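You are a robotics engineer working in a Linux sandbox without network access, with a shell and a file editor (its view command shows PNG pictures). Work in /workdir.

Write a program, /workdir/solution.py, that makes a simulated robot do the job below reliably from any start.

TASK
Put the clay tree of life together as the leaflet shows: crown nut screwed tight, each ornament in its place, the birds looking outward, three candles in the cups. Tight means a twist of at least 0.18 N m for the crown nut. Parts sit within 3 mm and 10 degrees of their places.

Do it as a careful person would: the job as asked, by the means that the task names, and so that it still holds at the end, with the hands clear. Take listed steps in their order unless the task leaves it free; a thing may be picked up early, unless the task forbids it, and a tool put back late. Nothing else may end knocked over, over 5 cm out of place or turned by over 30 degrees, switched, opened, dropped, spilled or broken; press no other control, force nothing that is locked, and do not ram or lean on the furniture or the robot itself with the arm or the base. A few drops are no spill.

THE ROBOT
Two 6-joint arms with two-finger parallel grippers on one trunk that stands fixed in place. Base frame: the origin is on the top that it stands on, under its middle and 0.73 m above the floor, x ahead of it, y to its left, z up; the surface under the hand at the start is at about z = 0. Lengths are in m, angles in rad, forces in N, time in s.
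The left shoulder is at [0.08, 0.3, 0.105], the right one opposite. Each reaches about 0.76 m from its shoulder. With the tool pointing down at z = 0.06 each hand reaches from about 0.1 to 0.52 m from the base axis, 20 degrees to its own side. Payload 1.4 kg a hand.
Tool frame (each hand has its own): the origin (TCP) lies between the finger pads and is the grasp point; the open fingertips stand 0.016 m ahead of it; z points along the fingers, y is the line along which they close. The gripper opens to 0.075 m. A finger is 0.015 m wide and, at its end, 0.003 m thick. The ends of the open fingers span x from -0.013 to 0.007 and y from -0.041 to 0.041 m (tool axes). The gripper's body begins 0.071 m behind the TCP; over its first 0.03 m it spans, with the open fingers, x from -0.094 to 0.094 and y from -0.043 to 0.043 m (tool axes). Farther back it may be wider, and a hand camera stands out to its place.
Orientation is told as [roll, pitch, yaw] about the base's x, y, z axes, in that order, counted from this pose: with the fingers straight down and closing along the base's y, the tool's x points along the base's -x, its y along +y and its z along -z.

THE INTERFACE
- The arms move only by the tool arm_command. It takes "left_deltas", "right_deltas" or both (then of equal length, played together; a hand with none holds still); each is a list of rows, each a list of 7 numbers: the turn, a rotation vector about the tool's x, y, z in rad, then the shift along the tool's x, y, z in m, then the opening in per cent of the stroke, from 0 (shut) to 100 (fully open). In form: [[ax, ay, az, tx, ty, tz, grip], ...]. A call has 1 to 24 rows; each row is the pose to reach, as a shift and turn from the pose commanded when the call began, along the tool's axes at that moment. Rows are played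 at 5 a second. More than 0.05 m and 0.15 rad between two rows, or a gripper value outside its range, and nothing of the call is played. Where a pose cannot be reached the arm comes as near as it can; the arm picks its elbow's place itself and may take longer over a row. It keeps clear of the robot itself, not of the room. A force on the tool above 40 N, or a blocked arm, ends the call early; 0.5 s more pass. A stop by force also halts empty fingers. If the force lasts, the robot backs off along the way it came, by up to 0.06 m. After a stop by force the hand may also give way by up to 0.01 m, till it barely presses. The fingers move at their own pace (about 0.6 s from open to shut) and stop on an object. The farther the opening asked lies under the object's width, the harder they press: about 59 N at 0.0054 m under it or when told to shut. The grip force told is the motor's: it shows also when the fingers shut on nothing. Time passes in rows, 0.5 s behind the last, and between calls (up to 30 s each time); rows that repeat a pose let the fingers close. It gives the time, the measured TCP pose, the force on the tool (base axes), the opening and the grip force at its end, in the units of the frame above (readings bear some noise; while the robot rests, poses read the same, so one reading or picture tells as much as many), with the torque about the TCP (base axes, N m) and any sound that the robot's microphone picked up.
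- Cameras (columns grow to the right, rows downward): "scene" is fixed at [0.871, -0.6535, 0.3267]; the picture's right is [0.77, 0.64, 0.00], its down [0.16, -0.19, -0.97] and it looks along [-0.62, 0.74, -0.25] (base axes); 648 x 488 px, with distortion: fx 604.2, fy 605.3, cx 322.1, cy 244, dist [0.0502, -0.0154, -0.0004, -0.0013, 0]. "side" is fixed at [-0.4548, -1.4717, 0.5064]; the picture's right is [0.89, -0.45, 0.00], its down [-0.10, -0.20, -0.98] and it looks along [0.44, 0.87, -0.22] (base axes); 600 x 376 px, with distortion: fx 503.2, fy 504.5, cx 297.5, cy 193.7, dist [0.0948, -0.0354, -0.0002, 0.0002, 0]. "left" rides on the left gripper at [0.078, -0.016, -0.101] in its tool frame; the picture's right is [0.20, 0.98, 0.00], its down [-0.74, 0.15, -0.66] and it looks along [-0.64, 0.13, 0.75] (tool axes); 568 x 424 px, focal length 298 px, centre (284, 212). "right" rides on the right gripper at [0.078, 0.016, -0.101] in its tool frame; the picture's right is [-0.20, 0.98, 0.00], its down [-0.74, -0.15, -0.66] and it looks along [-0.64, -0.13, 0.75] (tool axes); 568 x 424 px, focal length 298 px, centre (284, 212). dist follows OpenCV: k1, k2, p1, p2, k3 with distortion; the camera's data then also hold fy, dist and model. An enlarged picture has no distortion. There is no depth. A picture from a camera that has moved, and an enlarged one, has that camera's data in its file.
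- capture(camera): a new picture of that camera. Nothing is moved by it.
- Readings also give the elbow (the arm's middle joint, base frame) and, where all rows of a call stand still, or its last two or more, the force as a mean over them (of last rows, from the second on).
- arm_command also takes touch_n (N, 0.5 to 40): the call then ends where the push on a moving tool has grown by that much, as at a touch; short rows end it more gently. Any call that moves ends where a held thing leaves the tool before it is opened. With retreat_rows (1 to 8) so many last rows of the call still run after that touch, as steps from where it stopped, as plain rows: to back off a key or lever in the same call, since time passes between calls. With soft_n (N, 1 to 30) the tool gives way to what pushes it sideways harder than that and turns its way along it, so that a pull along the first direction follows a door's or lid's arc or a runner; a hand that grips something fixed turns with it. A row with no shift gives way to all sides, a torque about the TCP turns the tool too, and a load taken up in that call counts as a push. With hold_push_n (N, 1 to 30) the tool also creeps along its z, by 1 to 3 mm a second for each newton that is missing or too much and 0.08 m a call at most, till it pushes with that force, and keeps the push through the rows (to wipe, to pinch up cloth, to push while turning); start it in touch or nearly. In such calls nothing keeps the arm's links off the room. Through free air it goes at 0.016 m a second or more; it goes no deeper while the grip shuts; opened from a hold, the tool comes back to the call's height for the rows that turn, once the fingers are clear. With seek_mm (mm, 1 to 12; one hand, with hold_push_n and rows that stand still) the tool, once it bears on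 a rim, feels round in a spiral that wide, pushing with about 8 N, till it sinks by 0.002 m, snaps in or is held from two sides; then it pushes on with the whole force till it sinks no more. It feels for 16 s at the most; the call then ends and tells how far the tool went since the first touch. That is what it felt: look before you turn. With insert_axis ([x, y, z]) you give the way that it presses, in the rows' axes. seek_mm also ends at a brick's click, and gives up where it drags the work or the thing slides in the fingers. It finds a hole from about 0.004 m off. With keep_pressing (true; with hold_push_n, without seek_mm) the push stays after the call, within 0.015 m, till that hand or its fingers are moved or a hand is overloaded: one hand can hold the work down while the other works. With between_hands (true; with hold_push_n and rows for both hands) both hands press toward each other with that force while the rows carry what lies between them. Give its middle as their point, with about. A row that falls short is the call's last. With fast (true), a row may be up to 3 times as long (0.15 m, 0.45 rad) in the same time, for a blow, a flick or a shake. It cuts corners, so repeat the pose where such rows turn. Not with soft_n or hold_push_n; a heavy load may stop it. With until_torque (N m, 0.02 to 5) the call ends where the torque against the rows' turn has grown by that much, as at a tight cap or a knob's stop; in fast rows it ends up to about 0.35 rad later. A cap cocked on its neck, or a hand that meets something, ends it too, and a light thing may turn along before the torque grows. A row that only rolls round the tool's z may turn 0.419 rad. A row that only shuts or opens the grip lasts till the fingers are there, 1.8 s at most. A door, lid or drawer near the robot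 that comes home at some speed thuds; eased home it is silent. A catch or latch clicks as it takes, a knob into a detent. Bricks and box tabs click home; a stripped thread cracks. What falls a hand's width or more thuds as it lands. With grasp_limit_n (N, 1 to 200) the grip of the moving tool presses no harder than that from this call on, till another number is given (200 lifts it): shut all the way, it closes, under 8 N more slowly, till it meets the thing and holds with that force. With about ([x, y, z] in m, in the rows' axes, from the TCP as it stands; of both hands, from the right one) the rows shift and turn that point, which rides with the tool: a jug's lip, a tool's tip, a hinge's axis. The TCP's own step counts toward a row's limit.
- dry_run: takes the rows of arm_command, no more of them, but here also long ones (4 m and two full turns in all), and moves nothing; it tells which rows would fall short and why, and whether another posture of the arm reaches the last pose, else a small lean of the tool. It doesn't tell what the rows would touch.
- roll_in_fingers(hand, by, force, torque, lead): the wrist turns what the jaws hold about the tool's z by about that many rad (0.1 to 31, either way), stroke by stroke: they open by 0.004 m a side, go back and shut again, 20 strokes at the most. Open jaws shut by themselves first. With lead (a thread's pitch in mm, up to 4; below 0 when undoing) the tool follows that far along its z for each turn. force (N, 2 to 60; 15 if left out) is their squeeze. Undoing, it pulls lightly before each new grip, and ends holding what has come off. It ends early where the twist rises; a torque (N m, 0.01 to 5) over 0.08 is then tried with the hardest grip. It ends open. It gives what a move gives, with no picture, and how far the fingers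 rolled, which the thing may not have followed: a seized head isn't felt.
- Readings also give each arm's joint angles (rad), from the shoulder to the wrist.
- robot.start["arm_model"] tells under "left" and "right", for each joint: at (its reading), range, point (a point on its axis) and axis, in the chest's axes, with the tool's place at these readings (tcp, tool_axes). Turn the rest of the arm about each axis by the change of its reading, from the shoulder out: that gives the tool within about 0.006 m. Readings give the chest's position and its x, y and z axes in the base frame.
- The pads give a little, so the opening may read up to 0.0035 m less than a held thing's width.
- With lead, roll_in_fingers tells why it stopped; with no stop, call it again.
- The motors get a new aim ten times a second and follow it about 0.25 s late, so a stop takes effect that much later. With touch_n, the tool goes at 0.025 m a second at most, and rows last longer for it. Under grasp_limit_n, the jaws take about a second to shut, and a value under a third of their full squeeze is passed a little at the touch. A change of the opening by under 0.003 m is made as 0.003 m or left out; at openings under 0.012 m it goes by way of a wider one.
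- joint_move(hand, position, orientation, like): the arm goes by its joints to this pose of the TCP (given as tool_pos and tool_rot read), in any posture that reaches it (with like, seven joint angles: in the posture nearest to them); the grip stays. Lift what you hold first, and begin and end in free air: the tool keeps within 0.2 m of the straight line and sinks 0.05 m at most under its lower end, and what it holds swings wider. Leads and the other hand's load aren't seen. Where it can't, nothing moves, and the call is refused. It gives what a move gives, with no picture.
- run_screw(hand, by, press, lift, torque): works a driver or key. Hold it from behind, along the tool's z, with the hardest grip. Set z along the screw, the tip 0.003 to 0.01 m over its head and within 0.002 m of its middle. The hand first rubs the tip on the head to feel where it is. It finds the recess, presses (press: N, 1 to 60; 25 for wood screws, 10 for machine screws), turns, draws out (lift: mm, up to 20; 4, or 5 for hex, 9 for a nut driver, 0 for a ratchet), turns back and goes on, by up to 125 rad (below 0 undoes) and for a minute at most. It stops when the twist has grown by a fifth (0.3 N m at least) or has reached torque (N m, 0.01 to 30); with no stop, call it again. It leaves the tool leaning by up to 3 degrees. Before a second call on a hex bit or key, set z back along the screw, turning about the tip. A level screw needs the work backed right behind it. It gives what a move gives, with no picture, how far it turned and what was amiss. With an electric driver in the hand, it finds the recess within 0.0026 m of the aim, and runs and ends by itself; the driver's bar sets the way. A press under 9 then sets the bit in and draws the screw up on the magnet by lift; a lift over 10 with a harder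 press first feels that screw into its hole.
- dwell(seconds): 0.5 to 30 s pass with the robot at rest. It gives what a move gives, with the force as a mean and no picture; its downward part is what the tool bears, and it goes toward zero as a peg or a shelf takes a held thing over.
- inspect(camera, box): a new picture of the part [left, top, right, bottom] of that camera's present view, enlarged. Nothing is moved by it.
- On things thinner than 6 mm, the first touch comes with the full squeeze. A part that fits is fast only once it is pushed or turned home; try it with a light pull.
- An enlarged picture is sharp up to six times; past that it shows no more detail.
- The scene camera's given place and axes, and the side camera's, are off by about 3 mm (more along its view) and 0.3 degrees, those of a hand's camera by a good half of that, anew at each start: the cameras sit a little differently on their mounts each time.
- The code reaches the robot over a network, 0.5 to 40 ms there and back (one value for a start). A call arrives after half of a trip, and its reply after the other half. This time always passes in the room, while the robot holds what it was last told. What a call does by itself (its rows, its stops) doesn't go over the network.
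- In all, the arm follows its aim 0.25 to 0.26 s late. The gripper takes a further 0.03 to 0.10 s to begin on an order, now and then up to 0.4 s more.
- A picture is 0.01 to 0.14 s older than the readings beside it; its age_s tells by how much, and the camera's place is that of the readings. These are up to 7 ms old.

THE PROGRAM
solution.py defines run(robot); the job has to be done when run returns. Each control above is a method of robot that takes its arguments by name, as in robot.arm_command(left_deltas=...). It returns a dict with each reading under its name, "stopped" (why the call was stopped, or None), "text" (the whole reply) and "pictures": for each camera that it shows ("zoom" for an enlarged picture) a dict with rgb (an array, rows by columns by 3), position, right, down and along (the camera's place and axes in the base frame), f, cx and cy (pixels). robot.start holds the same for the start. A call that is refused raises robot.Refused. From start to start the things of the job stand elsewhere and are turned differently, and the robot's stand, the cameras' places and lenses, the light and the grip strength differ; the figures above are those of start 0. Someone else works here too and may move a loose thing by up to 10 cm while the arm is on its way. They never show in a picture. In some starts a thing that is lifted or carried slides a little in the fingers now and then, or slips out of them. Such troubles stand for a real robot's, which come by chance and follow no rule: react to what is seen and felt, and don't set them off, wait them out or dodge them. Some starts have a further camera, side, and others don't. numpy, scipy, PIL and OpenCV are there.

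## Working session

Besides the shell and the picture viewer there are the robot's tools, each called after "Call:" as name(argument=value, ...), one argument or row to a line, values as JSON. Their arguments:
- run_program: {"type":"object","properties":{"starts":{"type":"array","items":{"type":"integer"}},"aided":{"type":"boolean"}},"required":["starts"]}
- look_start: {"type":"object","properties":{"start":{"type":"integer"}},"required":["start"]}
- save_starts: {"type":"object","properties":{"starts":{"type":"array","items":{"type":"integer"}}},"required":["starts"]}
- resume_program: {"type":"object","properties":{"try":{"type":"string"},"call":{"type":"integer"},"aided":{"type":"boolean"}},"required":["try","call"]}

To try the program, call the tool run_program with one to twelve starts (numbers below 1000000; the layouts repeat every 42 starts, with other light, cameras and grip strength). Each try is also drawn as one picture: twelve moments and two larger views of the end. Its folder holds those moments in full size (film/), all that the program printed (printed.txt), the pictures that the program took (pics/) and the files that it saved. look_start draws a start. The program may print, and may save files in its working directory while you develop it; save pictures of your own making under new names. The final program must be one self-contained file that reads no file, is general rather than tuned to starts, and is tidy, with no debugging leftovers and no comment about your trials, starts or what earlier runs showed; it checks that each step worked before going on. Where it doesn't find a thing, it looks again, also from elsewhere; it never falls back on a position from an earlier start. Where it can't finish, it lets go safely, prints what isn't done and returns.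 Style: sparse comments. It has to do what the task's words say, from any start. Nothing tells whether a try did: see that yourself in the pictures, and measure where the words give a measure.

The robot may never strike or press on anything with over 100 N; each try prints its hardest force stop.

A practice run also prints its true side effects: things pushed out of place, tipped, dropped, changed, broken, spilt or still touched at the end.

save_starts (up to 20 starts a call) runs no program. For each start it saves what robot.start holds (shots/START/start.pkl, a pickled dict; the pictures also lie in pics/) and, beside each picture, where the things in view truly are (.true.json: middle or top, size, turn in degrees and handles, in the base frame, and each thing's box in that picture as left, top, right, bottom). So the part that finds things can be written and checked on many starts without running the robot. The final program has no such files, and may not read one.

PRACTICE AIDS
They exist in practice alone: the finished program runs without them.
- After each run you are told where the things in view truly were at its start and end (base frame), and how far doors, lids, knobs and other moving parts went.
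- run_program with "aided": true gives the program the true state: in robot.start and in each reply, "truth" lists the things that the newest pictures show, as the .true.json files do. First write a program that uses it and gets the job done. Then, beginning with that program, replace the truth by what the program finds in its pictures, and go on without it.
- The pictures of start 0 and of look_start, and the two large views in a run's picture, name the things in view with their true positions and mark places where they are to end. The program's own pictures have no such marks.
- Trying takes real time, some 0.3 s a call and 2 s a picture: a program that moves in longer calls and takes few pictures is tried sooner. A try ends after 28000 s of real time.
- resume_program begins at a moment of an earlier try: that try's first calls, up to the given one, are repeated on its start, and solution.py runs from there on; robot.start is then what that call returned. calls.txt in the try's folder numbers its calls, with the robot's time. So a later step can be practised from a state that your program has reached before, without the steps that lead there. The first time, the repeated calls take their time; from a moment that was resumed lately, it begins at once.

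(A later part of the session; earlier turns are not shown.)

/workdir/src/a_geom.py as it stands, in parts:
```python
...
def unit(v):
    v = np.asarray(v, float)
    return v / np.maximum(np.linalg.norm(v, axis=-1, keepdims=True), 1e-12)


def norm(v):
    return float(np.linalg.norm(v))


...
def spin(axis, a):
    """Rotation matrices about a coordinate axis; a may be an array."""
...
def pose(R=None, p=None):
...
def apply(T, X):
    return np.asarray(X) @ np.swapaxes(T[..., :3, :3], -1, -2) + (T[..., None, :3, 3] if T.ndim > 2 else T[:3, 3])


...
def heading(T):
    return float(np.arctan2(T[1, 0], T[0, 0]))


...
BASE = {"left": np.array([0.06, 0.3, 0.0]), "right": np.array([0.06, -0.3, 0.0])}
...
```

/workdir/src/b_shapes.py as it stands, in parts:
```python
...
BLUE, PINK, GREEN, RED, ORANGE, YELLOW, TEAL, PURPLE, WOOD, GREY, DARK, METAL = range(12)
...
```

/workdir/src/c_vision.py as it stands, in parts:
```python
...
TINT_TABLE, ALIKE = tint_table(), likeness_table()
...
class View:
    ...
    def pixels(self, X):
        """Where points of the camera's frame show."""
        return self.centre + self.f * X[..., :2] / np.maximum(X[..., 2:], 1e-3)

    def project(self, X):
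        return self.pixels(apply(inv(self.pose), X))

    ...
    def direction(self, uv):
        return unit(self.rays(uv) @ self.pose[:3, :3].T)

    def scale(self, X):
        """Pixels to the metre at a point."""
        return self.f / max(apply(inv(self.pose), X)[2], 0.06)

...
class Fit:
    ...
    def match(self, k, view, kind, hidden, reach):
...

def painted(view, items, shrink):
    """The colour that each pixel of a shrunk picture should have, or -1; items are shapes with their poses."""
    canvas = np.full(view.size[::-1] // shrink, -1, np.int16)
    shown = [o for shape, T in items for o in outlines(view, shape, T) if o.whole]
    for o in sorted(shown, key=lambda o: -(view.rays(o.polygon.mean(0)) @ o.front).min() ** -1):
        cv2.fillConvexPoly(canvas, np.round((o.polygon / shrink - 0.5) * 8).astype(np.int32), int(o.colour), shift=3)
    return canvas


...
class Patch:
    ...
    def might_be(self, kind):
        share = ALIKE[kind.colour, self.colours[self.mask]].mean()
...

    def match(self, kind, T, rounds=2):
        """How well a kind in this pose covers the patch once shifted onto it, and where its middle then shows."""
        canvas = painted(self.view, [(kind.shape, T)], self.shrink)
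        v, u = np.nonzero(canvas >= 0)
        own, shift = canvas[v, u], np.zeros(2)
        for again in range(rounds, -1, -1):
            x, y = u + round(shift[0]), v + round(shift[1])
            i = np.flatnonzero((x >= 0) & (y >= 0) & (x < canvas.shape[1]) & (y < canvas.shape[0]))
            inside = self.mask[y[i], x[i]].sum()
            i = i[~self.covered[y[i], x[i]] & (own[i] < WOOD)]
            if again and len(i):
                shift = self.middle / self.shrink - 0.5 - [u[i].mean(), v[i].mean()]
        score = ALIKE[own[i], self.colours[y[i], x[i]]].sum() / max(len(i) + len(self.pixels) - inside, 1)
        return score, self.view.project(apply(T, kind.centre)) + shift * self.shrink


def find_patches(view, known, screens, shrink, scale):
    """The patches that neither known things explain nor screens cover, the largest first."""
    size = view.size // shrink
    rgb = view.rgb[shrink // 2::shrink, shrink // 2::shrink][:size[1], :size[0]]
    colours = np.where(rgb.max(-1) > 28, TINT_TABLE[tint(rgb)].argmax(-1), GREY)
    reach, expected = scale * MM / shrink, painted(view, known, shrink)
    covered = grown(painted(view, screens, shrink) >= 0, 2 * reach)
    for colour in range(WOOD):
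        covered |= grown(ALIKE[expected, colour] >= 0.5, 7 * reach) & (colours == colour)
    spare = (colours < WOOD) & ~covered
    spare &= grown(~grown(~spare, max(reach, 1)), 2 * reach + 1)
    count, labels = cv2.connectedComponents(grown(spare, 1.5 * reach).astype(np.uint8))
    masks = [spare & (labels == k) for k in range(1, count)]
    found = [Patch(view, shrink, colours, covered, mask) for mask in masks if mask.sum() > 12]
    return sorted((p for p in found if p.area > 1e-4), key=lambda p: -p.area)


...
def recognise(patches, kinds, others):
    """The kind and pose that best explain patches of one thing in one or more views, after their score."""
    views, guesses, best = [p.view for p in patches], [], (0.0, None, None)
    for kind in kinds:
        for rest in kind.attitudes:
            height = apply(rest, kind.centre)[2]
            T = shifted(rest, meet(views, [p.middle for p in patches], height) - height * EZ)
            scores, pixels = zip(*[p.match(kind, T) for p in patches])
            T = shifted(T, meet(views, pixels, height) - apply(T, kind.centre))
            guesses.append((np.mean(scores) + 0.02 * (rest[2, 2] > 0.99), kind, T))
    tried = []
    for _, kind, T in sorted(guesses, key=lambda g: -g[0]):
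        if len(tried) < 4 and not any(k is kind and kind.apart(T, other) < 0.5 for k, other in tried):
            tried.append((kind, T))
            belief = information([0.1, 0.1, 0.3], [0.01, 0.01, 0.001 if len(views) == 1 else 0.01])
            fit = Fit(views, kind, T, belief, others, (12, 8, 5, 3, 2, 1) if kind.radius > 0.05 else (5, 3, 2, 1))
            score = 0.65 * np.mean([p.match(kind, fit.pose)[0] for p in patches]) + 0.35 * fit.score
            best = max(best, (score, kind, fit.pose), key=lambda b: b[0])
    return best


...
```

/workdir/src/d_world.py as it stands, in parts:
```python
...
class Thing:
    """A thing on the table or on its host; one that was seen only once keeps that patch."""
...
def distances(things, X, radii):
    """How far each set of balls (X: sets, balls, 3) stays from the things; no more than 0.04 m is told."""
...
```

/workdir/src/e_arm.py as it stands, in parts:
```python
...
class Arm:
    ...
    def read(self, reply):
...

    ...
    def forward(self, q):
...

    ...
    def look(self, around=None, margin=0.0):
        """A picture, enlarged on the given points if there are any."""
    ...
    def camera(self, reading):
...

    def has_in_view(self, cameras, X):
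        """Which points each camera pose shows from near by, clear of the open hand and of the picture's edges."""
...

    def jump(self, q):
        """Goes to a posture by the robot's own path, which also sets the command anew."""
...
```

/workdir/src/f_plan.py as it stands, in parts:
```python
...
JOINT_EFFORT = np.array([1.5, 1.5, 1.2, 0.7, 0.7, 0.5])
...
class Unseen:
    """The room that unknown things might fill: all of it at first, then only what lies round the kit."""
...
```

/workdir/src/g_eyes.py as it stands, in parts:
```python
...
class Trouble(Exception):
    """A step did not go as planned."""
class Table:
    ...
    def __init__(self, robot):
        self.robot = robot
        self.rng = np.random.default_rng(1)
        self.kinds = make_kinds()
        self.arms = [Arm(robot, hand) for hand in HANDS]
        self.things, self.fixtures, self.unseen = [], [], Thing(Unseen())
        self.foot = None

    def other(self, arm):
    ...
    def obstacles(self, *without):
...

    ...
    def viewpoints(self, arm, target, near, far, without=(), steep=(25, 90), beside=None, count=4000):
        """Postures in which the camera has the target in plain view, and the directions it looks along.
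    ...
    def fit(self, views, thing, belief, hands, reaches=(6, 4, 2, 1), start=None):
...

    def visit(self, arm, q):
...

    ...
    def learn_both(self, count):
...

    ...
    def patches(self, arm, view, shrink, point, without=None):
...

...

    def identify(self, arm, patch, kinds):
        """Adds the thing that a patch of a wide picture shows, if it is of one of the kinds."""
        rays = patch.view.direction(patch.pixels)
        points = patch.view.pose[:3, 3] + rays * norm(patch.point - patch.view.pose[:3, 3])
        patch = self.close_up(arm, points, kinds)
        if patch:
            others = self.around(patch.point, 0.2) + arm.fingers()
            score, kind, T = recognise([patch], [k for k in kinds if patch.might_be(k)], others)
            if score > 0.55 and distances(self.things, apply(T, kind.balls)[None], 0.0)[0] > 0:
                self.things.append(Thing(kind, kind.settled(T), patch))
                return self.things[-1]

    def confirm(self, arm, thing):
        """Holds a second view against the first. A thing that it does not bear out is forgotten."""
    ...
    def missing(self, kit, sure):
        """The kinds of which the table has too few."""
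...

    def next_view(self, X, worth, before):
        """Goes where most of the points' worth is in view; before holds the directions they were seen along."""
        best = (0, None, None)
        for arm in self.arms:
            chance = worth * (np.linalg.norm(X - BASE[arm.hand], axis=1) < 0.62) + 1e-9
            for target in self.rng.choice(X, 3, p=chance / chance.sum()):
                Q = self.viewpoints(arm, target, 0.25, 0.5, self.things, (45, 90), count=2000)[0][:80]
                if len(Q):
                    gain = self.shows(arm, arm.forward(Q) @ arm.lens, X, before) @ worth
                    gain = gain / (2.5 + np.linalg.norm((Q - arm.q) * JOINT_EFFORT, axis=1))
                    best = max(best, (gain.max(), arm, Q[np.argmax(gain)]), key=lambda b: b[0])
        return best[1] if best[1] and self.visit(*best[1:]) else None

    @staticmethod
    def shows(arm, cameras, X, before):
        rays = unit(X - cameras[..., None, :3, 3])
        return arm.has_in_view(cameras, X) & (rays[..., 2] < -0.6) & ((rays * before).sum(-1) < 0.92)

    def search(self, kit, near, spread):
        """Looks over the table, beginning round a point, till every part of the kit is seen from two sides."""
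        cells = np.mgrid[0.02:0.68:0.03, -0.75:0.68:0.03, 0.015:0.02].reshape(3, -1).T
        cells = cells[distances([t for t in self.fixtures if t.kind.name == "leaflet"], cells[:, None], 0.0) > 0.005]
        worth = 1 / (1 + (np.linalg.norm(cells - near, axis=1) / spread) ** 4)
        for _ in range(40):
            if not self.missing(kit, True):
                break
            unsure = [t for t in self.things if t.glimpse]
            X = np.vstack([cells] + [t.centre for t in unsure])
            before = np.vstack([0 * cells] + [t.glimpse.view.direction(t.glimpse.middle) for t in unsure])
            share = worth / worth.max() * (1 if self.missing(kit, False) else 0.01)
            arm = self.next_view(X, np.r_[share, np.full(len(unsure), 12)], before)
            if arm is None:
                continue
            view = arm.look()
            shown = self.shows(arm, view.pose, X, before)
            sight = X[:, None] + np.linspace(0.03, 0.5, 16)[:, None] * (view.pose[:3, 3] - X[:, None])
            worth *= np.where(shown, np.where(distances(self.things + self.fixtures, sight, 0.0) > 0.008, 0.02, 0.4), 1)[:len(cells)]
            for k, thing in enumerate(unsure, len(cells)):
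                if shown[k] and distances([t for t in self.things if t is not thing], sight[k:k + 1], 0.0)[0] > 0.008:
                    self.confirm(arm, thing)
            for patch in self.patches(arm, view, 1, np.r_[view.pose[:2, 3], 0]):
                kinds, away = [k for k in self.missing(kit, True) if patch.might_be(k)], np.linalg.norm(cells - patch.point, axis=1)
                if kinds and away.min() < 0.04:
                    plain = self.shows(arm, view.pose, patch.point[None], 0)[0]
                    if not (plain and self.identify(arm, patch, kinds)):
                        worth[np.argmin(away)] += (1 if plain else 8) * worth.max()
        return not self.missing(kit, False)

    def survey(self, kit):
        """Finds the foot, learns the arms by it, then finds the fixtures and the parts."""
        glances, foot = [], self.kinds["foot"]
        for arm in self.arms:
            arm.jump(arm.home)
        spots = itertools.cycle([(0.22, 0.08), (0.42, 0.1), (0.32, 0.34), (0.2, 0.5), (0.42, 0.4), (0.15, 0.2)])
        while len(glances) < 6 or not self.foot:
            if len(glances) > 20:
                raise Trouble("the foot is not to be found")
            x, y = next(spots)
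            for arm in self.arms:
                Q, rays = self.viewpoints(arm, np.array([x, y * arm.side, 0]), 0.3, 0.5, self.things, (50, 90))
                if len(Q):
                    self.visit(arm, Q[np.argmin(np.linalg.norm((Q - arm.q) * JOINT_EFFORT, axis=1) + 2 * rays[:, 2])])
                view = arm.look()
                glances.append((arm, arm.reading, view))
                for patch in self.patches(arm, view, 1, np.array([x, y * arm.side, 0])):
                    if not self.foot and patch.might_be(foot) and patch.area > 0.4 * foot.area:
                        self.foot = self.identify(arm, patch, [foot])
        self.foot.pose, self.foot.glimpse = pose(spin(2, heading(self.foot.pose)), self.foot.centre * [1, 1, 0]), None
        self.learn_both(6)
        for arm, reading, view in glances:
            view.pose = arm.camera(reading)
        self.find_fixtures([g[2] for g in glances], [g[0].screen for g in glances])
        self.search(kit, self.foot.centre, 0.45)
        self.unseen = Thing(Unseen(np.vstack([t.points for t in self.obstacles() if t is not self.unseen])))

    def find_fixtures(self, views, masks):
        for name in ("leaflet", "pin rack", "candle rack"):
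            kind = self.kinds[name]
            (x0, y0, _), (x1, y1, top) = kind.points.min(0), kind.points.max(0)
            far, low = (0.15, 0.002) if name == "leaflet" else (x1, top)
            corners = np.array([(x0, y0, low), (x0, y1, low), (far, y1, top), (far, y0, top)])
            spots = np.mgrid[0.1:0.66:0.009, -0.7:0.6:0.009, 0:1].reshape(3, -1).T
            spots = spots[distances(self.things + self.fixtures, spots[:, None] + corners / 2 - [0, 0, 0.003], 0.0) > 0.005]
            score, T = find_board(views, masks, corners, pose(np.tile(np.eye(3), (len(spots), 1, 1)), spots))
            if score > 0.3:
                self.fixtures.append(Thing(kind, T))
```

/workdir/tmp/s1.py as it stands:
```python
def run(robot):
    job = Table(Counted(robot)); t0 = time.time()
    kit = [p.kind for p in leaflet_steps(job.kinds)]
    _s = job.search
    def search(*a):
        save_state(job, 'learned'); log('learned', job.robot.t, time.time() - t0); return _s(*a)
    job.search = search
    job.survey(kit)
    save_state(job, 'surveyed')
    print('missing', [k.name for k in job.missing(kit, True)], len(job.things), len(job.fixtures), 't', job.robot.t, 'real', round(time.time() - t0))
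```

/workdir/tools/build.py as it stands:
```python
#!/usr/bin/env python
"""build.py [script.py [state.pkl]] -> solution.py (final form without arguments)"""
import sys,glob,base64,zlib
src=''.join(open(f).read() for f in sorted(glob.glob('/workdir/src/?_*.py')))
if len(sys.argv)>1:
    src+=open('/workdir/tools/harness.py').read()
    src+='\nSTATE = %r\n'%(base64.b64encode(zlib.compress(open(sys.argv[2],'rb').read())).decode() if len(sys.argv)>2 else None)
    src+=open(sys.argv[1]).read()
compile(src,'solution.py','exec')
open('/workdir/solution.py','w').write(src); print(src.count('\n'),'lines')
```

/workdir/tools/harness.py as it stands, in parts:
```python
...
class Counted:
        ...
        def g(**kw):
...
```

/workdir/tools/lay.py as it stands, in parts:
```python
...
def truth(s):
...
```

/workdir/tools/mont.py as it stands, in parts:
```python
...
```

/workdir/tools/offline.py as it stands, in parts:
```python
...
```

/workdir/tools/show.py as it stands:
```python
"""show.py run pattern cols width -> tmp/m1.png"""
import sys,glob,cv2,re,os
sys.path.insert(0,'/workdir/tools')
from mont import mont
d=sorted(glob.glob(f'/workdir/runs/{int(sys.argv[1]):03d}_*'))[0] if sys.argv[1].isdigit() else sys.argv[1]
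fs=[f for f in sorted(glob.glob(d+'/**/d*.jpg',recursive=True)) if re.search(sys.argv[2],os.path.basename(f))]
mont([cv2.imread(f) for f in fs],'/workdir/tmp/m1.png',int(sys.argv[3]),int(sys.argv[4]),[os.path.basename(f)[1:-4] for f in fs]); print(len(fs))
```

```bash
cd /workdir; python - <<'E'
s=open('src/c_vision.py').read()
i=s.index('    shown = [o for shape, T in items for o in outlines'); j=s.index('    return canvas')
s=s[:i]+'''    to_camera = inv(view.pose)
    for piece, X in sorted(((p, apply(T, p.points)) for shape, T in items for p in shape), key=lambda p: p[1][:, 2].max()):
        X = apply(to_camera, X)
        if X[:, 2].min() > 0.01:
            corners = cv2.convexHull(np.round((view.pixels(X) / shrink - 0.5) * 8).astype(np.int32))
            cv2.fillConvexPoly(canvas, corners, int(piece.colour), shift=3)
'''+s[j:]
s=s.replace('''"""The colour that each pixel of a shrunk picture should have, or -1; items are shapes with their poses."""''','''"""The colour that each pixel of a shrunk picture from above should have, or -1; items are shapes with poses."""''')
open('src/c_vision.py','w').write(s)
E
python tools/build.py tmp/s1.py; python tools/offline.py 35; cut -c1-70 tmp/off35/log.txt | head -22;  for s in 13 24 2; do python tools/offline.py $s; done
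```

```text
1559 lines
missing ['candle'] 16 1 t 185.69999999999843 real 19
EVENTS []
HITS 0 []
start 35 sim 186 calls 62 pics 86 real 20
1 rec1 foot 0.70 [301.   -4.4  77. ] tilt 8 low -6.8 ['foot'] 0.2
board [150. 211. 260.] 0.4 [523.  43.   0.] 0.7 0.4
board [ 60. 115.  20.] 0.19 [389. 222.   0.] 1.4 0.4
board [30. 85. 20.] 0.25 [422. 247.   0.] -3.7 0.4
learned 87.90000000000062 4.613203525543213
2 rec1 crown nut 0.93 [ 197.4 -131.    17. ] tilt 0 low 0.0 ['orange f
3 rec2 crown nut 0.94 [ 197.5 -131.    17. ] tilt 0 low -0.0 ['bead', 
4 rec1 short bough 0.85 [ 436.  -108.4   20.8] tilt 0 low -0.0 ['cactu
5 rec1 orange flower 0.89 [462.2 -14.5  17.5] tilt 0 low -0.2 ['pomegr
6 rec2 short bough 0.89 [ 435.9 -108.2   21. ] tilt 0 low 0.3 ['long b
7 rec2 orange flower 0.92 [461.6 -14.2  17.6] tilt 0 low -0.1 ['bead',
8 rec1 candle 0.93 [ 551.  -250.6   34. ] tilt 0 low 0.0 ['candle'] 0.
9 rec2 candle 0.93 [ 551.5 -250.2   33.8] tilt 0 low -0.2 ['short boug
10 rec1 bead 0.96 [ 457.4 -272.7   18. ] tilt 0 low 0.0 ['pomegranate'
11 rec2 bead 0.96 [ 457.3 -272.7   18. ] tilt 0 low -0.0 ['bead', 'cro
12 rec1 long bough 0.80 [470.  262.6  31.3] tilt 0 low -0.1 ['long bou
13 rec2 long bough 0.79 [470.1 262.4  31.2] tilt 0 low -0.1 ['foot', '
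14 rec1 cactus 0.92 [394.5 343.9  27.1] tilt 0 low 0.0 ['cactus', 'tea
15 rec1 teal bird 0.93 [147.6 315.6   7.2] tilt 90 low 0.0 ['cactus', 
16 rec1 pink flower 0.94 [375.2 208.9  17.8] tilt 0 low 0.1 ['pomegran
17 rec2 cactus 0.92 [394.5 344.   27.2] tilt 0 low 0.1 ['cactus', 'tea
18 rec2 teal bird 0.92 [147.7 315.6   7.3] tilt 90 low 0.1 ['cactus', 
missing ['cactus'] 15 1 t 167.59999999999945 real 23
EVENTS []
HITS 0 []
start 13 sim 168 calls 67 pics 99 real 24
missing [] 16 1 t 164.5999999999993 real 18
EVENTS []
HITS 0 []
start 2 sim 165 calls 47 pics 71 real 19Traceback (most recent call last):
  File "/workdir/tools/offline.py", line 8, in <module>
    run(FAKE)
    ~~~^^^^^^
  File "/workdir/solution.py", line 1557, in run
    job.survey(kit)
    ~~~~~~~~~~^^^^^
  File "/workdir/solution.py", line 1421, in survey
    self.learn_both(6)
    ~~~~~~~~~~~~~~~^^^
  File "/workdir/solution.py", line 1307, in learn_both
    raise Trouble("the foot could not be seen well enough")
Trouble: the foot could not be seen well enough
```

```bash
cd /workdir; cat tmp/off24/log.txt; cut -c1-75 tmp/off13/log.txt | grep -E "cactus 0|board"; python - <<'E'
import sys; sys.path.insert(0,'tools')
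from lay import truth
print([(t['name'],t['centre']) for t in truth(13) if 'cactus' in t['name'] or 'foot' in t['name']])
E
python tools/show.py /workdir/tmp/off24 'd' 3 400
```

```text
1 rec1 foot 0.66 [194.5 -24.3  72.3] tilt 5 low -8.6 ['foot'] 0.1
board [150. 211. 260.] 0.63 [ 535. -304.    0.] -0.2 0.4
board [ 60. 115.  20.] 0.18 [388.  34.   0.] -0.7 0.4
board [30. 85. 20.] 0.24 [ 505. -334.    0.] 0.7 0.4
10 rec1 cactus 0.93 [ 82.3 -95.7  27.1] tilt 0 low 0.0 ['cactus', 'teal bir
13 rec2 cactus 0.94 [ 82.3 -96.   27. ] tilt 0 low -0.1 ['cactus', 'teal bi
[('clay cactus', [0.084, -0.095, 0.026]), ('clay cactus', [0.111, 0.106, 0.026]), ('tree foot', [0.341, -0.344, 0.075])]
1
```

View /workdir/tmp/m1.png

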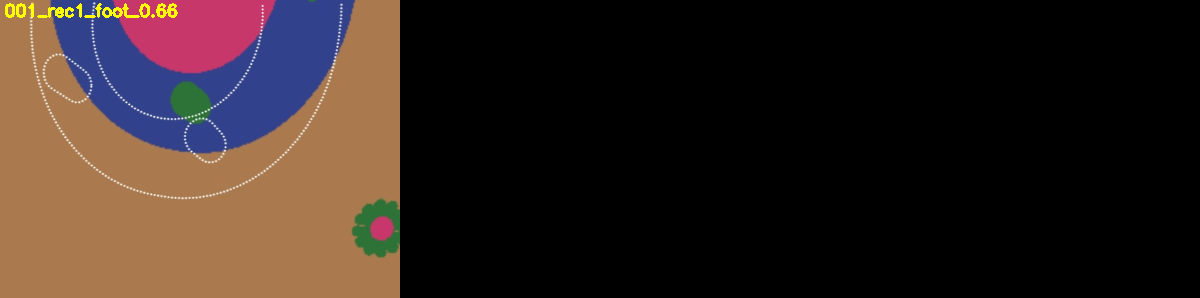

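```bash
cd /workdir; python - <<'E'
s=open('src/c_vision.py').read()
s=s.replace('''def painted(view, items, shrink):''','''def painted(view, items, shrink, border=0):''')
s=s.replace("canvas = np.full(view.size[::-1] // shrink, -1, np.int16)","canvas = np.full(view.size[::-1] // shrink + 2 * border, -1, np.int16)")
s=s.replace("(view.pixels(X) / shrink - 0.5) * 8","(view.pixels(X) / shrink + border - 0.5) * 8")
i=s.index('    def match(self, kind, T, rounds=2):'); j=s.index('def find_patches')
s=s[:i]+'''    def match(self, kind, T, slip=None):
        """How well a kind in this pose covers the patch, and where its middle then shows.
        It is shifted by the slip (m) if one is given, else onto the patch."""
        canvas, middle = painted(self.view, [(kind.shape, T)], self.shrink, 40), apply(T, kind.centre)
        v, u = np.nonzero(canvas >= 0)
        own, u, v = canvas[v, u], u - 40, v - 40
        shift = np.zeros(2) if slip is None else slip * self.view.scale(middle) / self.shrink
        for again in range(3 * (slip is None), -1, -1):
            x, y = u + round(shift[0]), v + round(shift[1])
            i = np.flatnonzero((x >= 0) & (y >= 0) & (x < self.mask.shape[1]) & (y < self.mask.shape[0]))
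            inside = self.mask[y[i], x[i]].sum()
            i = i[~self.covered[y[i], x[i]] & (own[i] < WOOD)]
            if again and len(i):
                shift = self.middle / self.shrink - 0.5 - [u[i].mean(), v[i].mean()]
        score = ALIKE[own[i], self.colours[y[i], x[i]]].sum() / max(len(i) + len(self.pixels) - inside, 0.6 * len(u), 1)
        return score, self.view.project(middle) + shift * self.shrink


'''+s[j:]
s=s.replace("np.mean([p.match(kind, fit.pose)[0] for p in patches])","np.mean([p.match(kind, fit.pose, s[:2])[0] for p, s in zip(patches, fit.slips)])")
open('src/c_vision.py','w').write(s)

s=open('src/g_eyes.py').read()
i=s.index('    def next_view('); j=s.index('    def find_fixtures')
s=s[:i]+'''    @staticmethod
    def shows(arm, cameras, X, before):
        """Which points the cameras show from above, and from another direction than before."""
        rays = unit(X - cameras[..., None, :3, 3])
        return arm.has_in_view(cameras, X) & (rays[..., 2] < -0.55) & ((rays * before).sum(-1) < 0.93)

    def next_view(self, X, worth, before):
        """Sends an arm where most of the points' worth is in view. Points that no arm gets to see lose worth."""
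        best = (0, None, None)
        for arm in self.arms:
            chance = worth ** 2 * (np.linalg.norm(X - BASE[arm.hand], axis=1) < 0.66) + 1e-12
            for k in self.rng.choice(len(X), 3, p=chance / chance.sum()):
                Q = self.viewpoints(arm, X[k], 0.22, 0.5, self.things, (35, 90), count=2000)[0][:80]
                if not len(Q):
                    worth[k] *= 0.6
                    continue
                gain = self.shows(arm, arm.forward(Q) @ arm.lens, X, before) @ worth
                gain = gain / (2.5 + np.linalg.norm((Q - arm.q) * JOINT_EFFORT, axis=1))
                best = max(best, (gain.max(), arm, Q[np.argmax(gain)]), key=lambda b: b[0])
        return best[1] if best[1] and self.visit(*best[1:]) else None

    def search(self, kit, near, spread):
        """Looks over the table, beginning round a point, till every part of the kit is seen from two sides."""
        cells = np.mgrid[0.0:0.68:0.03, -0.75:0.68:0.03, 0.015:0.02].reshape(3, -1).T
        cells = cells[distances([t for t in self.obstacles(*self.things) if t is not self.unseen], cells[:, None], 0.0) > 0.006]
        worth, leads = 1 / (1 + (np.linalg.norm(cells - near, axis=1) / spread) ** 3), np.zeros(len(cells))
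        for _ in range(45):
            if not self.missing(kit, True):
                break
            unsure = [t for t in self.things if t.glimpse]
            X = np.vstack([cells] + [t.centre for t in unsure])
            before = np.vstack([0 * cells] + [t.glimpse.view.direction(t.glimpse.middle) for t in unsure])
            worth /= worth.max()
            wanted = (worth + leads) * (1 if self.missing(kit, False) else 0.001)
            wanted, start = np.r_[wanted, np.full(len(unsure), 10.0)], wanted + 1e-15
            arm = self.next_view(X, wanted, before)
            fade = wanted[:len(cells)] / start
            if arm:
                view = arm.look()
                shown = self.shows(arm, view.pose, X, before)
                sight = X[:, None] + np.linspace(0.03, 0.5, 16)[:, None] * (view.pose[:3, 3] - X[:, None])
                fade *= np.where(shown, np.where(distances(self.things + self.fixtures, sight, 0.0) > 0.008, 0.03, 0.4), 1)[:len(cells)]
            worth, leads = worth * fade, leads * fade * 0.8
            if arm:
                for k, thing in enumerate(unsure, len(cells)):
                    if shown[k] and distances([t for t in self.things if t is not thing], sight[k:k + 1], 0.0)[0] > 0.008:
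                        self.confirm(arm, thing)
                for point in self.scan(arm, view, kit, cells):
                    leads[np.argmin(np.linalg.norm(cells - point, axis=1))] = 6
        return not self.missing(kit, False)

    def scan(self, arm, view, kit, cells):
        """Identifies what is new in a wide picture; returns the places of patches at its edges."""
        leads = []
        for patch in self.patches(arm, view, 1, view.pose[:3, 3] * [1, 1, 0]):
            kinds = [k for k in self.missing(kit, True) if patch.might_be(k)]
            if kinds and np.linalg.norm(cells - patch.point, axis=1).min() < 0.04:
                if self.shows(arm, view.pose, patch.point[None], 0)[0]:
                    self.identify(arm, patch, kinds)
                else:
                    leads.append(patch.point)
        return leads

    def glance(self, arm, point):
        """A wide picture of a point from above, if the arm can get one, and the patches in it."""
        Q, rays = self.viewpoints(arm, point, 0.28, 0.55, self.things, (45, 90))
        if len(Q):
            self.visit(arm, Q[np.argmin(np.linalg.norm((Q - arm.q) * JOINT_EFFORT, axis=1) + 3 * rays[:, 2])])
        view = arm.look()
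        self.glances.append((arm, arm.reading, view))
        return self.patches(arm, view, 1, point)

    def find_foot(self):
        """Looks along the table for a large patch of the foot's colour, then straight at it."""
        foot = self.kinds["foot"]
        spots = [(0.22, 0.08), (0.42, 0.1), (0.32, 0.34), (0.2, 0.5), (0.42, 0.4), (0.15, 0.2)] * 2
        for (x, y), arm in itertools.product(spots, self.arms):
            if self.foot and len(self.glances) > 5:
                return
            large = [p for p in self.glance(arm, np.array([x, y * arm.side, 0])) if p.might_be(foot) and p.area > 0.3 * foot.area]
            if large and not self.foot and np.any(self.shows(arm, large[0].view.pose, large[0].point[None], 0) | (large[0].point[1] * arm.side > 0)):
                for patch in self.glance(arm, large[0].point)[:2]:
                    if not self.foot and patch.might_be(foot):
                        self.foot = self.identify(arm, patch, [foot], 0.65)
        if not self.foot:
            raise Trouble("the foot is not to be found")

    def survey(self, kit):
        """Finds the foot, learns the arms by it, then finds the fixtures and the parts."""
        for arm in self.arms:
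            arm.jump(arm.home)
        self.find_foot()
        self.foot.pose, self.foot.glimpse = pose(spin(2, heading(self.foot.pose)), self.foot.centre * [1, 1, 0]), None
        self.learn_both(6)
        self.find_fixtures()
        self.search(kit, self.foot.centre, 0.45)
        self.unseen = Thing(Unseen(np.vstack([t.points for t in self.obstacles() if t is not self.unseen])))

'''+s[j:]
s=s.replace('''    def find_fixtures(self, views, masks):
''','''    def find_fixtures(self):
        for arm, reading, view in self.glances:
            view.pose = arm.camera(reading)
        views, masks = [g[2] for g in self.glances], [g[0].screen for g in self.glances]
''')
s=s.replace("        self.foot = None\n","        self.foot, self.glances = None, []\n",1)
s=s.replace("def identify(self, arm, patch, kinds):","def identify(self, arm, patch, kinds, least=0.55):").replace("if score > 0.55 and distances","if score > least and distances")
s=s.replace("if large and not self.foot and np.any(self.shows(arm, large[0].view.pose, large[0].point[None], 0) | (large[0].point[1] * arm.side > 0)):","if large and not self.foot and large[0].point[1] * arm.side > -0.12:")
open('src/g_eyes.py','w').write(s)
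E
python tools/build.py tmp/s1.py; for s in 35 13 24 2 5 21; do python tools/offline.py $s | tr '\n' ' '; echo; done
```

```text
1587 lines
missing [] 16 1 t 139.80000000000052 real 18 EVENTS [] HITS 0 [] start 35 sim 140 calls 43 pics 64 real 20 
missing [] 16 1 t 135.8000000000007 real 19 EVENTS [] HITS 0 [] start 13 sim 136 calls 45 pics 71 real 21 

missing [] 16 1 t 160.39999999999955 real 20 EVENTS [] HITS 0 [] start 2 sim 160 calls 51 pics 75 real 22 
missing [] 16 1 t 132.30000000000086 real 18 EVENTS [] HITS 0 [] start 5 sim 132 calls 40 pics 64 real 19 
missing ['pink flower', 'yellow bird'] 14 1 t 318.29999999999194 real 30 EVENTS [] HITS 0 [] start 21 sim 318 calls 96 pics 116 real 32 Traceback (most recent call last):
  File "/workdir/tools/offline.py", line 8, in <module>
    run(FAKE)
    ~~~^^^^^^
  File "/workdir/solution.py", line 1585, in run
    job.survey(kit)
    ~~~~~~~~~~^^^^^
  File "/workdir/solution.py", line 1448, in survey
    self.learn_both(6)
    ~~~~~~~~~~~~~~~^^^
  File "/workdir/solution.py", line 1309, in learn_both
    raise Trouble("the foot could not be seen well enough")
Trouble: the foot could not be seen well enough
```

```bash
cd /workdir; ls; wc -l src/*.py tools/*.py; cat src/a_geom.py src/b_shapes.py
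```

```text
pics
runs
shots
solution.py
src
start0
tmp
tools
  170 src/a_geom.py
  162 src/b_shapes.py
  350 src/c_vision.py
  189 src/d_world.py
  198 src/e_arm.py
  115 src/f_plan.py
  282 src/g_eyes.py
   41 src/h_hands.py
   10 tools/build.py
   63 tools/dev.py
  134 tools/fake.py
   25 tools/grid.py
   68 tools/harness.py
   28 tools/kin.py
   14 tools/lay.py
   16 tools/mont.py
    9 tools/offline.py
    7 tools/show.py
    7 tools/world.py
 1888 total
import itertools

import cv2
import numpy as np
from numpy.linalg import inv
from scipy.linalg import block_diag
from scipy.ndimage import distance_transform_edt
from scipy.optimize import least_squares
from scipy.sparse.csgraph import dijkstra
from scipy.spatial import ConvexHull
from scipy.spatial.distance import cdist
from scipy.spatial.transform import Rotation

MM = 1e-3
DEG = np.pi / 180
EX, EY, EZ = np.eye(3)
DOWN = np.diag([-1.0, 1.0, -1.0])
HANDS = ("left", "right")


# ---------------------------------------------------------------- geometry

def unit(v):
    v = np.asarray(v, float)
    return v / np.maximum(np.linalg.norm(v, axis=-1, keepdims=True), 1e-12)


def norm(v):
    return float(np.linalg.norm(v))


def wrap(a):
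    return (a + np.pi) % (2 * np.pi) - np.pi


def turn(v):
    return cv2.Rodrigues(np.asarray(v, float))[0]


def turn_of(R):
    return Rotation.from_matrix(R).as_rotvec()


def spin(axis, a):
    """Rotation matrices about a coordinate axis; a may be an array."""
    a = np.asarray(a, float)
    R = np.zeros(a.shape + (3, 3))
    i, j = (axis + 1) % 3, (axis + 2) % 3
    R[..., axis, axis] = 1
    R[..., i, i] = R[..., j, j] = np.cos(a)
    R[..., j, i] = np.sin(a)
    R[..., i, j] = -np.sin(a)
    return R


def pose(R=None, p=None):
    R = np.eye(3) if R is None else np.asarray(R)
    T = np.zeros(R.shape[:-2] + (4, 4))
    T[..., :3, :3] = R
    T[..., 3, 3] = 1
    if p is not None:
        T[..., :3, 3] = p
    return T


def apply(T, X):
    return np.asarray(X) @ np.swapaxes(T[..., :3, :3], -1, -2) + (T[..., None, :3, 3] if T.ndim > 2 else T[:3, 3])


def shifted(T, d):
    T = T.copy()
    T[..., :3, 3] += d
    return T


def nudged(T, x, about=None):
    """T turned by x[:3] about a point (its own origin if none), then shifted by x[3:]."""
    c = T[:3, 3] if about is None else about
    R = turn(x[:3])
    return pose(R, c - R @ c + x[3:]) @ T


def gap(A, B):
    """The nudge that takes A to B."""
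    return np.r_[turn_of(B[:3, :3] @ A[:3, :3].T), B[:3, 3] - A[:3, 3]]


def swing(a, b):
    """The least rotation that takes direction a to direction b."""
    axis = np.cross(a, b)
    if norm(axis) < 1e-9:
        axis = np.cross(a, EX if abs(a[0]) < 0.9 else EY)
    return turn(unit(axis) * np.arccos(np.clip(unit(a) @ unit(b), -1, 1)))


def angle(a, b):
    return float(np.arccos(np.clip(unit(a) @ unit(b), -1, 1)))


def heading(T):
    return float(np.arctan2(T[1, 0], T[0, 0]))


# ---------------------------------------------------------------- arm kinematics
# Joints are counted alike for both arms: yaw, shoulder, elbow, wrist pitch, wrist side tilt, roll.

SIDE = {"left": 1.0, "right": -1.0}
BASE = {"left": np.array([0.06, 0.3, 0.0]), "right": np.array([0.06, -0.3, 0.0])}
SHOULDER = np.array([0.02, 0.0, 0.105])
UPPER_ARM, FOREARM, WRIST_DROP = 0.264, np.array([0.245, 0.0, 0.06]), 0.074
WRIST_TO_TCP = np.array([0.044, 0.0, 0.1663])
JOINT_LOW = np.array([-2.58, -1.536, 0.035, -1.536, -1.536, -2.059])
JOINT_HIGH = np.array([2.58, 2.059, 3.054, 1.536, 1.536, 2.059])


def joints_from_reading(hand, read):
    s = SIDE[hand]
    return np.array([-s * read[0], read[1], read[3], read[4], s * (read[5] - np.pi / 2), s * read[6]])


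def joints_to_reading(hand, q):
    s = SIDE[hand]
    return [float(v) for v in (-s * q[0], q[1], 0.0, q[2], q[3], s * q[4] + np.pi / 2, s * q[5])]


def chain(hand, q):
    """Tool pose, a point on each joint's axis, and the axes; q may hold many postures."""
    q = np.asarray(q, float)
    yaw = spin(2, q[..., 0])
    shoulder = BASE[hand] + yaw @ SHOULDER
    elbow = shoulder + yaw @ spin(1, q[..., 1]) @ (UPPER_ARM * EZ)
    knuckle = elbow + yaw @ spin(1, q[..., 1] + q[..., 2] - np.pi / 2) @ FOREARM
    pitch = yaw @ spin(1, q[..., 1] + q[..., 2] + q[..., 3] - np.pi)
    wrist = knuckle - WRIST_DROP * pitch[..., 2]
    side = pitch @ spin(0, q[..., 4])
    R = side @ spin(2, q[..., 5]) @ DOWN
    points = np.stack([BASE[hand] + 0 * wrist, shoulder, elbow, knuckle, wrist, wrist], -2)
    axes = np.stack([yaw[..., 2], yaw[..., 1], yaw[..., 1], yaw[..., 1], pitch[..., 0], side[..., 2]], -2)
    return pose(R, wrist + R @ WRIST_TO_TCP), points, axes


def forward(hand, q):
    return chain(hand, q)[0]


def jacobian(hand, q):
    T, points, axes = chain(hand, q)
    return np.vstack([axes.T, np.cross(axes, T[:3, 3] - points).T])


def inverse(hand, T):
    """Joints for tool poses, and how far (rad) they stay inside the joints' ranges; below 0 is out of reach."""
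    R = T[..., :3, :3]
    w = T[..., :3, 3] - R @ WRIST_TO_TCP - BASE[hand]
    yaw = np.arctan2(w[..., 1], w[..., 0])
    M = spin(2, -yaw) @ R @ DOWN
    side = np.arcsin(np.clip(-M[..., 1, 2], -1, 1))
    pitch = np.arctan2(M[..., 0, 2], M[..., 2, 2])
    roll = np.arctan2(M[..., 1, 0], M[..., 1, 1])
    r = np.hypot(w[..., 0], w[..., 1]) + WRIST_DROP * np.sin(pitch) - SHOULDER[0]
    z = w[..., 2] + WRIST_DROP * np.cos(pitch) - SHOULDER[2]
    fore = norm(FOREARM)
    c = (r * r + z * z - UPPER_ARM ** 2 - fore ** 2) / (2 * UPPER_ARM * fore)
    bend = np.arccos(np.clip(c, -1, 1))
    shoulder = np.arctan2(r, z) - np.arctan2(fore * np.sin(bend), UPPER_ARM + fore * np.cos(bend))
    elbow = bend + np.arctan2(FOREARM[2], FOREARM[0])
    q = np.stack([yaw, shoulder, elbow, wrap(pitch + np.pi - shoulder - elbow), side, roll], -1)
    room = np.minimum(q - JOINT_LOW, JOINT_HIGH - q).min(-1)
    room = np.minimum(room, np.where(c < 1, bend - 0.35, -c))
    return q, np.minimum(room, 5 * (np.hypot(w[..., 0], w[..., 1]) - 0.07))


# ---------------------------------------------------------------- shapes
# A shape is a list of convex pieces of one colour each. Sizes are in mm; z runs up from a part's lowest point.

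BLUE, PINK, GREEN, RED, ORANGE, YELLOW, TEAL, PURPLE, WOOD, GREY, DARK, METAL = range(12)


class Piece:
    def __init__(self, colour, points):
        hull = ConvexHull(np.asarray(points, float) * MM)
        self.colour = colour
        self.points = hull.points[hull.vertices]
        self.planes = np.unique(hull.equations.round(7), axis=0)


def lathe(colour, profile, x=0.0, y=0.0, sides=32):
    a = np.arange(sides) * 2 * np.pi / sides
    return Piece(colour, [(x + r * np.cos(t), y + r * np.sin(t), z) for r, z in profile for t in a])


def slab(colour, outline, y0, y1):
    return Piece(colour, [(x, y, z) for x, z in outline for y in (y0, y1)])


def block(colour, xs, ys, zs):
    return Piece(colour, list(itertools.product(xs, ys, zs)))


def rod(colour, a, b, r, end=None, sides=16):
    """A round bar between two points of the xz plane, of radius r, or from r to end."""
    a, b = np.array([a[0], 0, a[1]], float), np.array([b[0], 0, b[1]], float)
    t = np.arange(sides)[:, None] * 2 * np.pi / sides
    ring = np.cos(t) * EY + np.sin(t) * np.cross(EY, unit(b - a))
    return Piece(colour, np.vstack([a + r * ring, b + (r if end is None else end) * ring]))


def bevelled(colour, outline, half, bevel):
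    outline = np.array(outline, float)
    inner = outline - bevel * unit(outline - outline.mean(0))
    layers = ((outline, half - bevel), (0.7 * outline + 0.3 * inner, half - 0.3 * bevel), (inner, half))
    return Piece(colour, [(x, s * y, z) for ring, y in layers for x, z in ring for s in (-1, 1)])


def lobes(colour, count, profile, width):
    """Ribs round the z axis; the profile gives their crests."""
    top = max(r for r, _ in profile)
    t = np.radians([-80, -50, -25, 0, 25, 50, 80])
    lobe = [((top - width + width * np.cos(a)) * r / top, width * np.sin(a) * r / top, z) for r, z in profile for a in t]
    lobe = np.array(lobe + [(0, 0, profile[0][1]), (0, 0, profile[-1][1])])
    return [Piece(colour, lobe @ spin(2, 2 * np.pi * k / count).T) for k in range(count)]


def disc(x, z, r, sides=12):
    return [(x + r * np.cos(a), z + r * np.sin(a)) for a in np.arange(sides) * 2 * np.pi / sides]


def leaf(x, z, slope, length, width):
    along, across = np.array([np.cos(slope), np.sin(slope)]), np.array([-np.sin(slope), np.cos(slope)])
    rim = ((-1, 0), (-0.25, 0.95), (0.15, 0.95), (1, 0), (0.15, -0.95), (-0.25, -0.95))
    return [(x, z) + along * length * s + across * width * t for s, t in rim]


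def pin():
    return lathe(METAL, [(1.7, 0), (2.4, 0.9), (2.4, 15)], sides=16)


def socket(x, y, top):
    return lathe(GREEN, [(7.35, top - 19.5), (7.35, top)], x, y)


def foot():
    return [lathe(BLUE, [(73.1, 0), (74, 13), (72.7, 15.3), (40.1, 18.3)], sides=64),
            lathe(PINK, [(40.1, 18.3), (22.9, 25.4)], sides=48), lathe(PINK, [(22.9, 25.4), (16, 43.2)]),
            lathe(PINK, [(16, 43.2), (17.1, 51)]), block(DARK, (-4.5, 4.5), (-2.8, 2.8), (51, 139)),
            lathe(METAL, [(3, 139), (3, 149)], sides=16),
            *(socket(x, y, 36.9) for x in (-36, 36) for y in (-41, 41))]


def bough(path, leaves, extras):
    half = [rod(BLUE, a, b, 6.8) for a, b in zip(path, path[1:])] + extras
    half += [slab(GREEN, leaf(x, z, -26 * DEG, 10.8, 4.8), s * 5.5, s * 7.8) for x, z in leaves for s in (-1, 1)]
    hub = [lathe(BLUE, [(14.8, 0), (17.85, 5), (17.85, 21.1), (14.8, 26)]), block(METAL, (-5.4, 5.4), (-3.6, 3.6), (25, 26.05))]
    return hub + half + [Piece(p.colour, p.points * [-1, 1, 1] / MM) for p in half]


def long_bough():
    crest = [slab(GREEN, leaf(48 + 23.8 * np.sin(a), 31 + 23.8 * np.cos(a), np.pi / 2 - a, 7.9, 4.7), -1.8, 1.8)
             for a in np.radians([-35, 0, 35])]
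    extras = [bevelled(BLUE, disc(48, 31, 18.1), 3.2, 2.5), slab(RED, disc(48, 31, 4.3), -4.2, 4.2), socket(90, 0, 33.8),
              lathe(YELLOW, [(7.5, 32.5), (15, 36.8)], 135), lathe(YELLOW, [(15.05, 36.8), (15.05, 53.3), (14.1, 54)], 135), *crest]
    path = [(10, 14.8), (45.5, 7.6), (116, 7.6), (131, 15.3), (135, 22), (135, 32.5)]
    return bough(path, [(42.2, 8.7), (66.1, 8), (115, 8)], extras)


def short_bough():
    return bough([(10, 14), (36.5, 8.8), (49.6, 10.5), (52, 16), (52, 22)], [(34.2, 9.6)], [socket(52, 0, 41.5)])


def pomegranate():
    return [pin(), lathe(RED, [(4.8, 15.3), (12.25, 18.7), (14, 21.6), (14, 31.65), (11.9, 35.1), (4, 40)]),
            lathe(YELLOW, [(3.9, 40), (5.6, 44.05)], sides=12)]


def cactus():
    return [pin(), *lobes(GREEN, 12, [(8.4, 15.2), (12.5, 19.3), (12.5, 43.5), (10.55, 47.25), (4.1, 51)], 2.5),
            lathe(PINK, [(3.45, 51), (5.05, 54.2)], sides=10)]


def flower(colour):
    return [pin(), lathe(colour, [(7, 15.3), (7, 21)]),
            *lobes(colour, 8, [(13.1, 21), (15.3, 22.5), (15.3, 30.9), (14.2, 32)], 4.35),
            lathe(GREY, [(5.9, 32), (5.1, 34.1), (2.5, 35.4)], sides=16)]


def bird(colour):
    body = [(-8, 19.8), (7.3, 19), (11.8, 21.5), (14.25, 26.5), (15, 29.5), (11.6, 35.6), (4.2, 37.1), (-9.8, 34.9), (-11.9, 31.8)]
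    wing = [(-9.3, 31.1), (1.8, 33.1), (5.7, 30.7), (7.1, 28.6), (6.4, 25.9), (2.4, 23), (-0.9, 23.3)]
    return [pin(), lathe(colour, [(7, 15), (7, 20)]), bevelled(colour, body, 7, 3),
            bevelled(colour, [(-9.8, 26.4), (-7.2, 34.1), (-19.25, 45.9), (-24.55, 39)], 4.2, 1),
            lathe(colour, [(5.5, 34.7), (6.95, 36.6), (6.95, 43.15), (5.5, 45.4), (1.5, 47.4)], 10, sides=20),
            rod(ORANGE, (16, 41), (24.1, 41), 2.85, 0.3, sides=10), slab(GREY, wing, -7.2, 7.2)]


def candle():
    return [lathe(PURPLE, [(8.5, 0), (9, 0.5), (9, 61.8), (2.8, 68)])]


def bead():
    return [lathe(ORANGE, [(14, 0), (17.5, 8), (17.5, 28), (14, 36)])]


def nut():
    return [lathe(PINK, [(12, 0), (12, 12.5)]), lathe(YELLOW, [(11, 12.5), (15, 16.8)]),
            lathe(YELLOW, [(15.05, 16.8), (15.05, 33.3), (14.1, 34)])]


def finger(side):
    """A little oversize, in the tool's frame, with the inner face at y = 0."""
    cuts = [(17.5, -7, 7.5, 3.7), (-16, -32, 9.5, 8), (-32, -47, 11, 13.5), (-50, -90, 13.5, 24), (-62, -96, 15, 30)]
    return [Piece(DARK, [(x, side * y, z) for z, x0, x1, thick in pair for x in (x0, x1) for y in (0, thick)])
            for pair in zip(cuts, cuts[1:])]


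def palm():
    return [block(DARK, (-97, 5), (-52, 52), (-85, -61))]


def leaflet():
    return [slab(GREY, [(0, 0), (205, 0), (152, 260), (148, 260)], -211, 211)]


def rack(x, y):
    return [block(WOOD, (-x, x), (-y, y), (0, 20))]


def arm_mount():
    return [block(DARK, (-37, 37), (-100, 100), (0, 8)), lathe(DARK, [(45, 0), (45, 70), (55, 80), (55, 145)], sides=12)]


def pole():
    return [lathe(DARK, [(57, 0), (57, 105)], sides=12), lathe(DARK, [(32, 105), (32, 600)], sides=12)]
```

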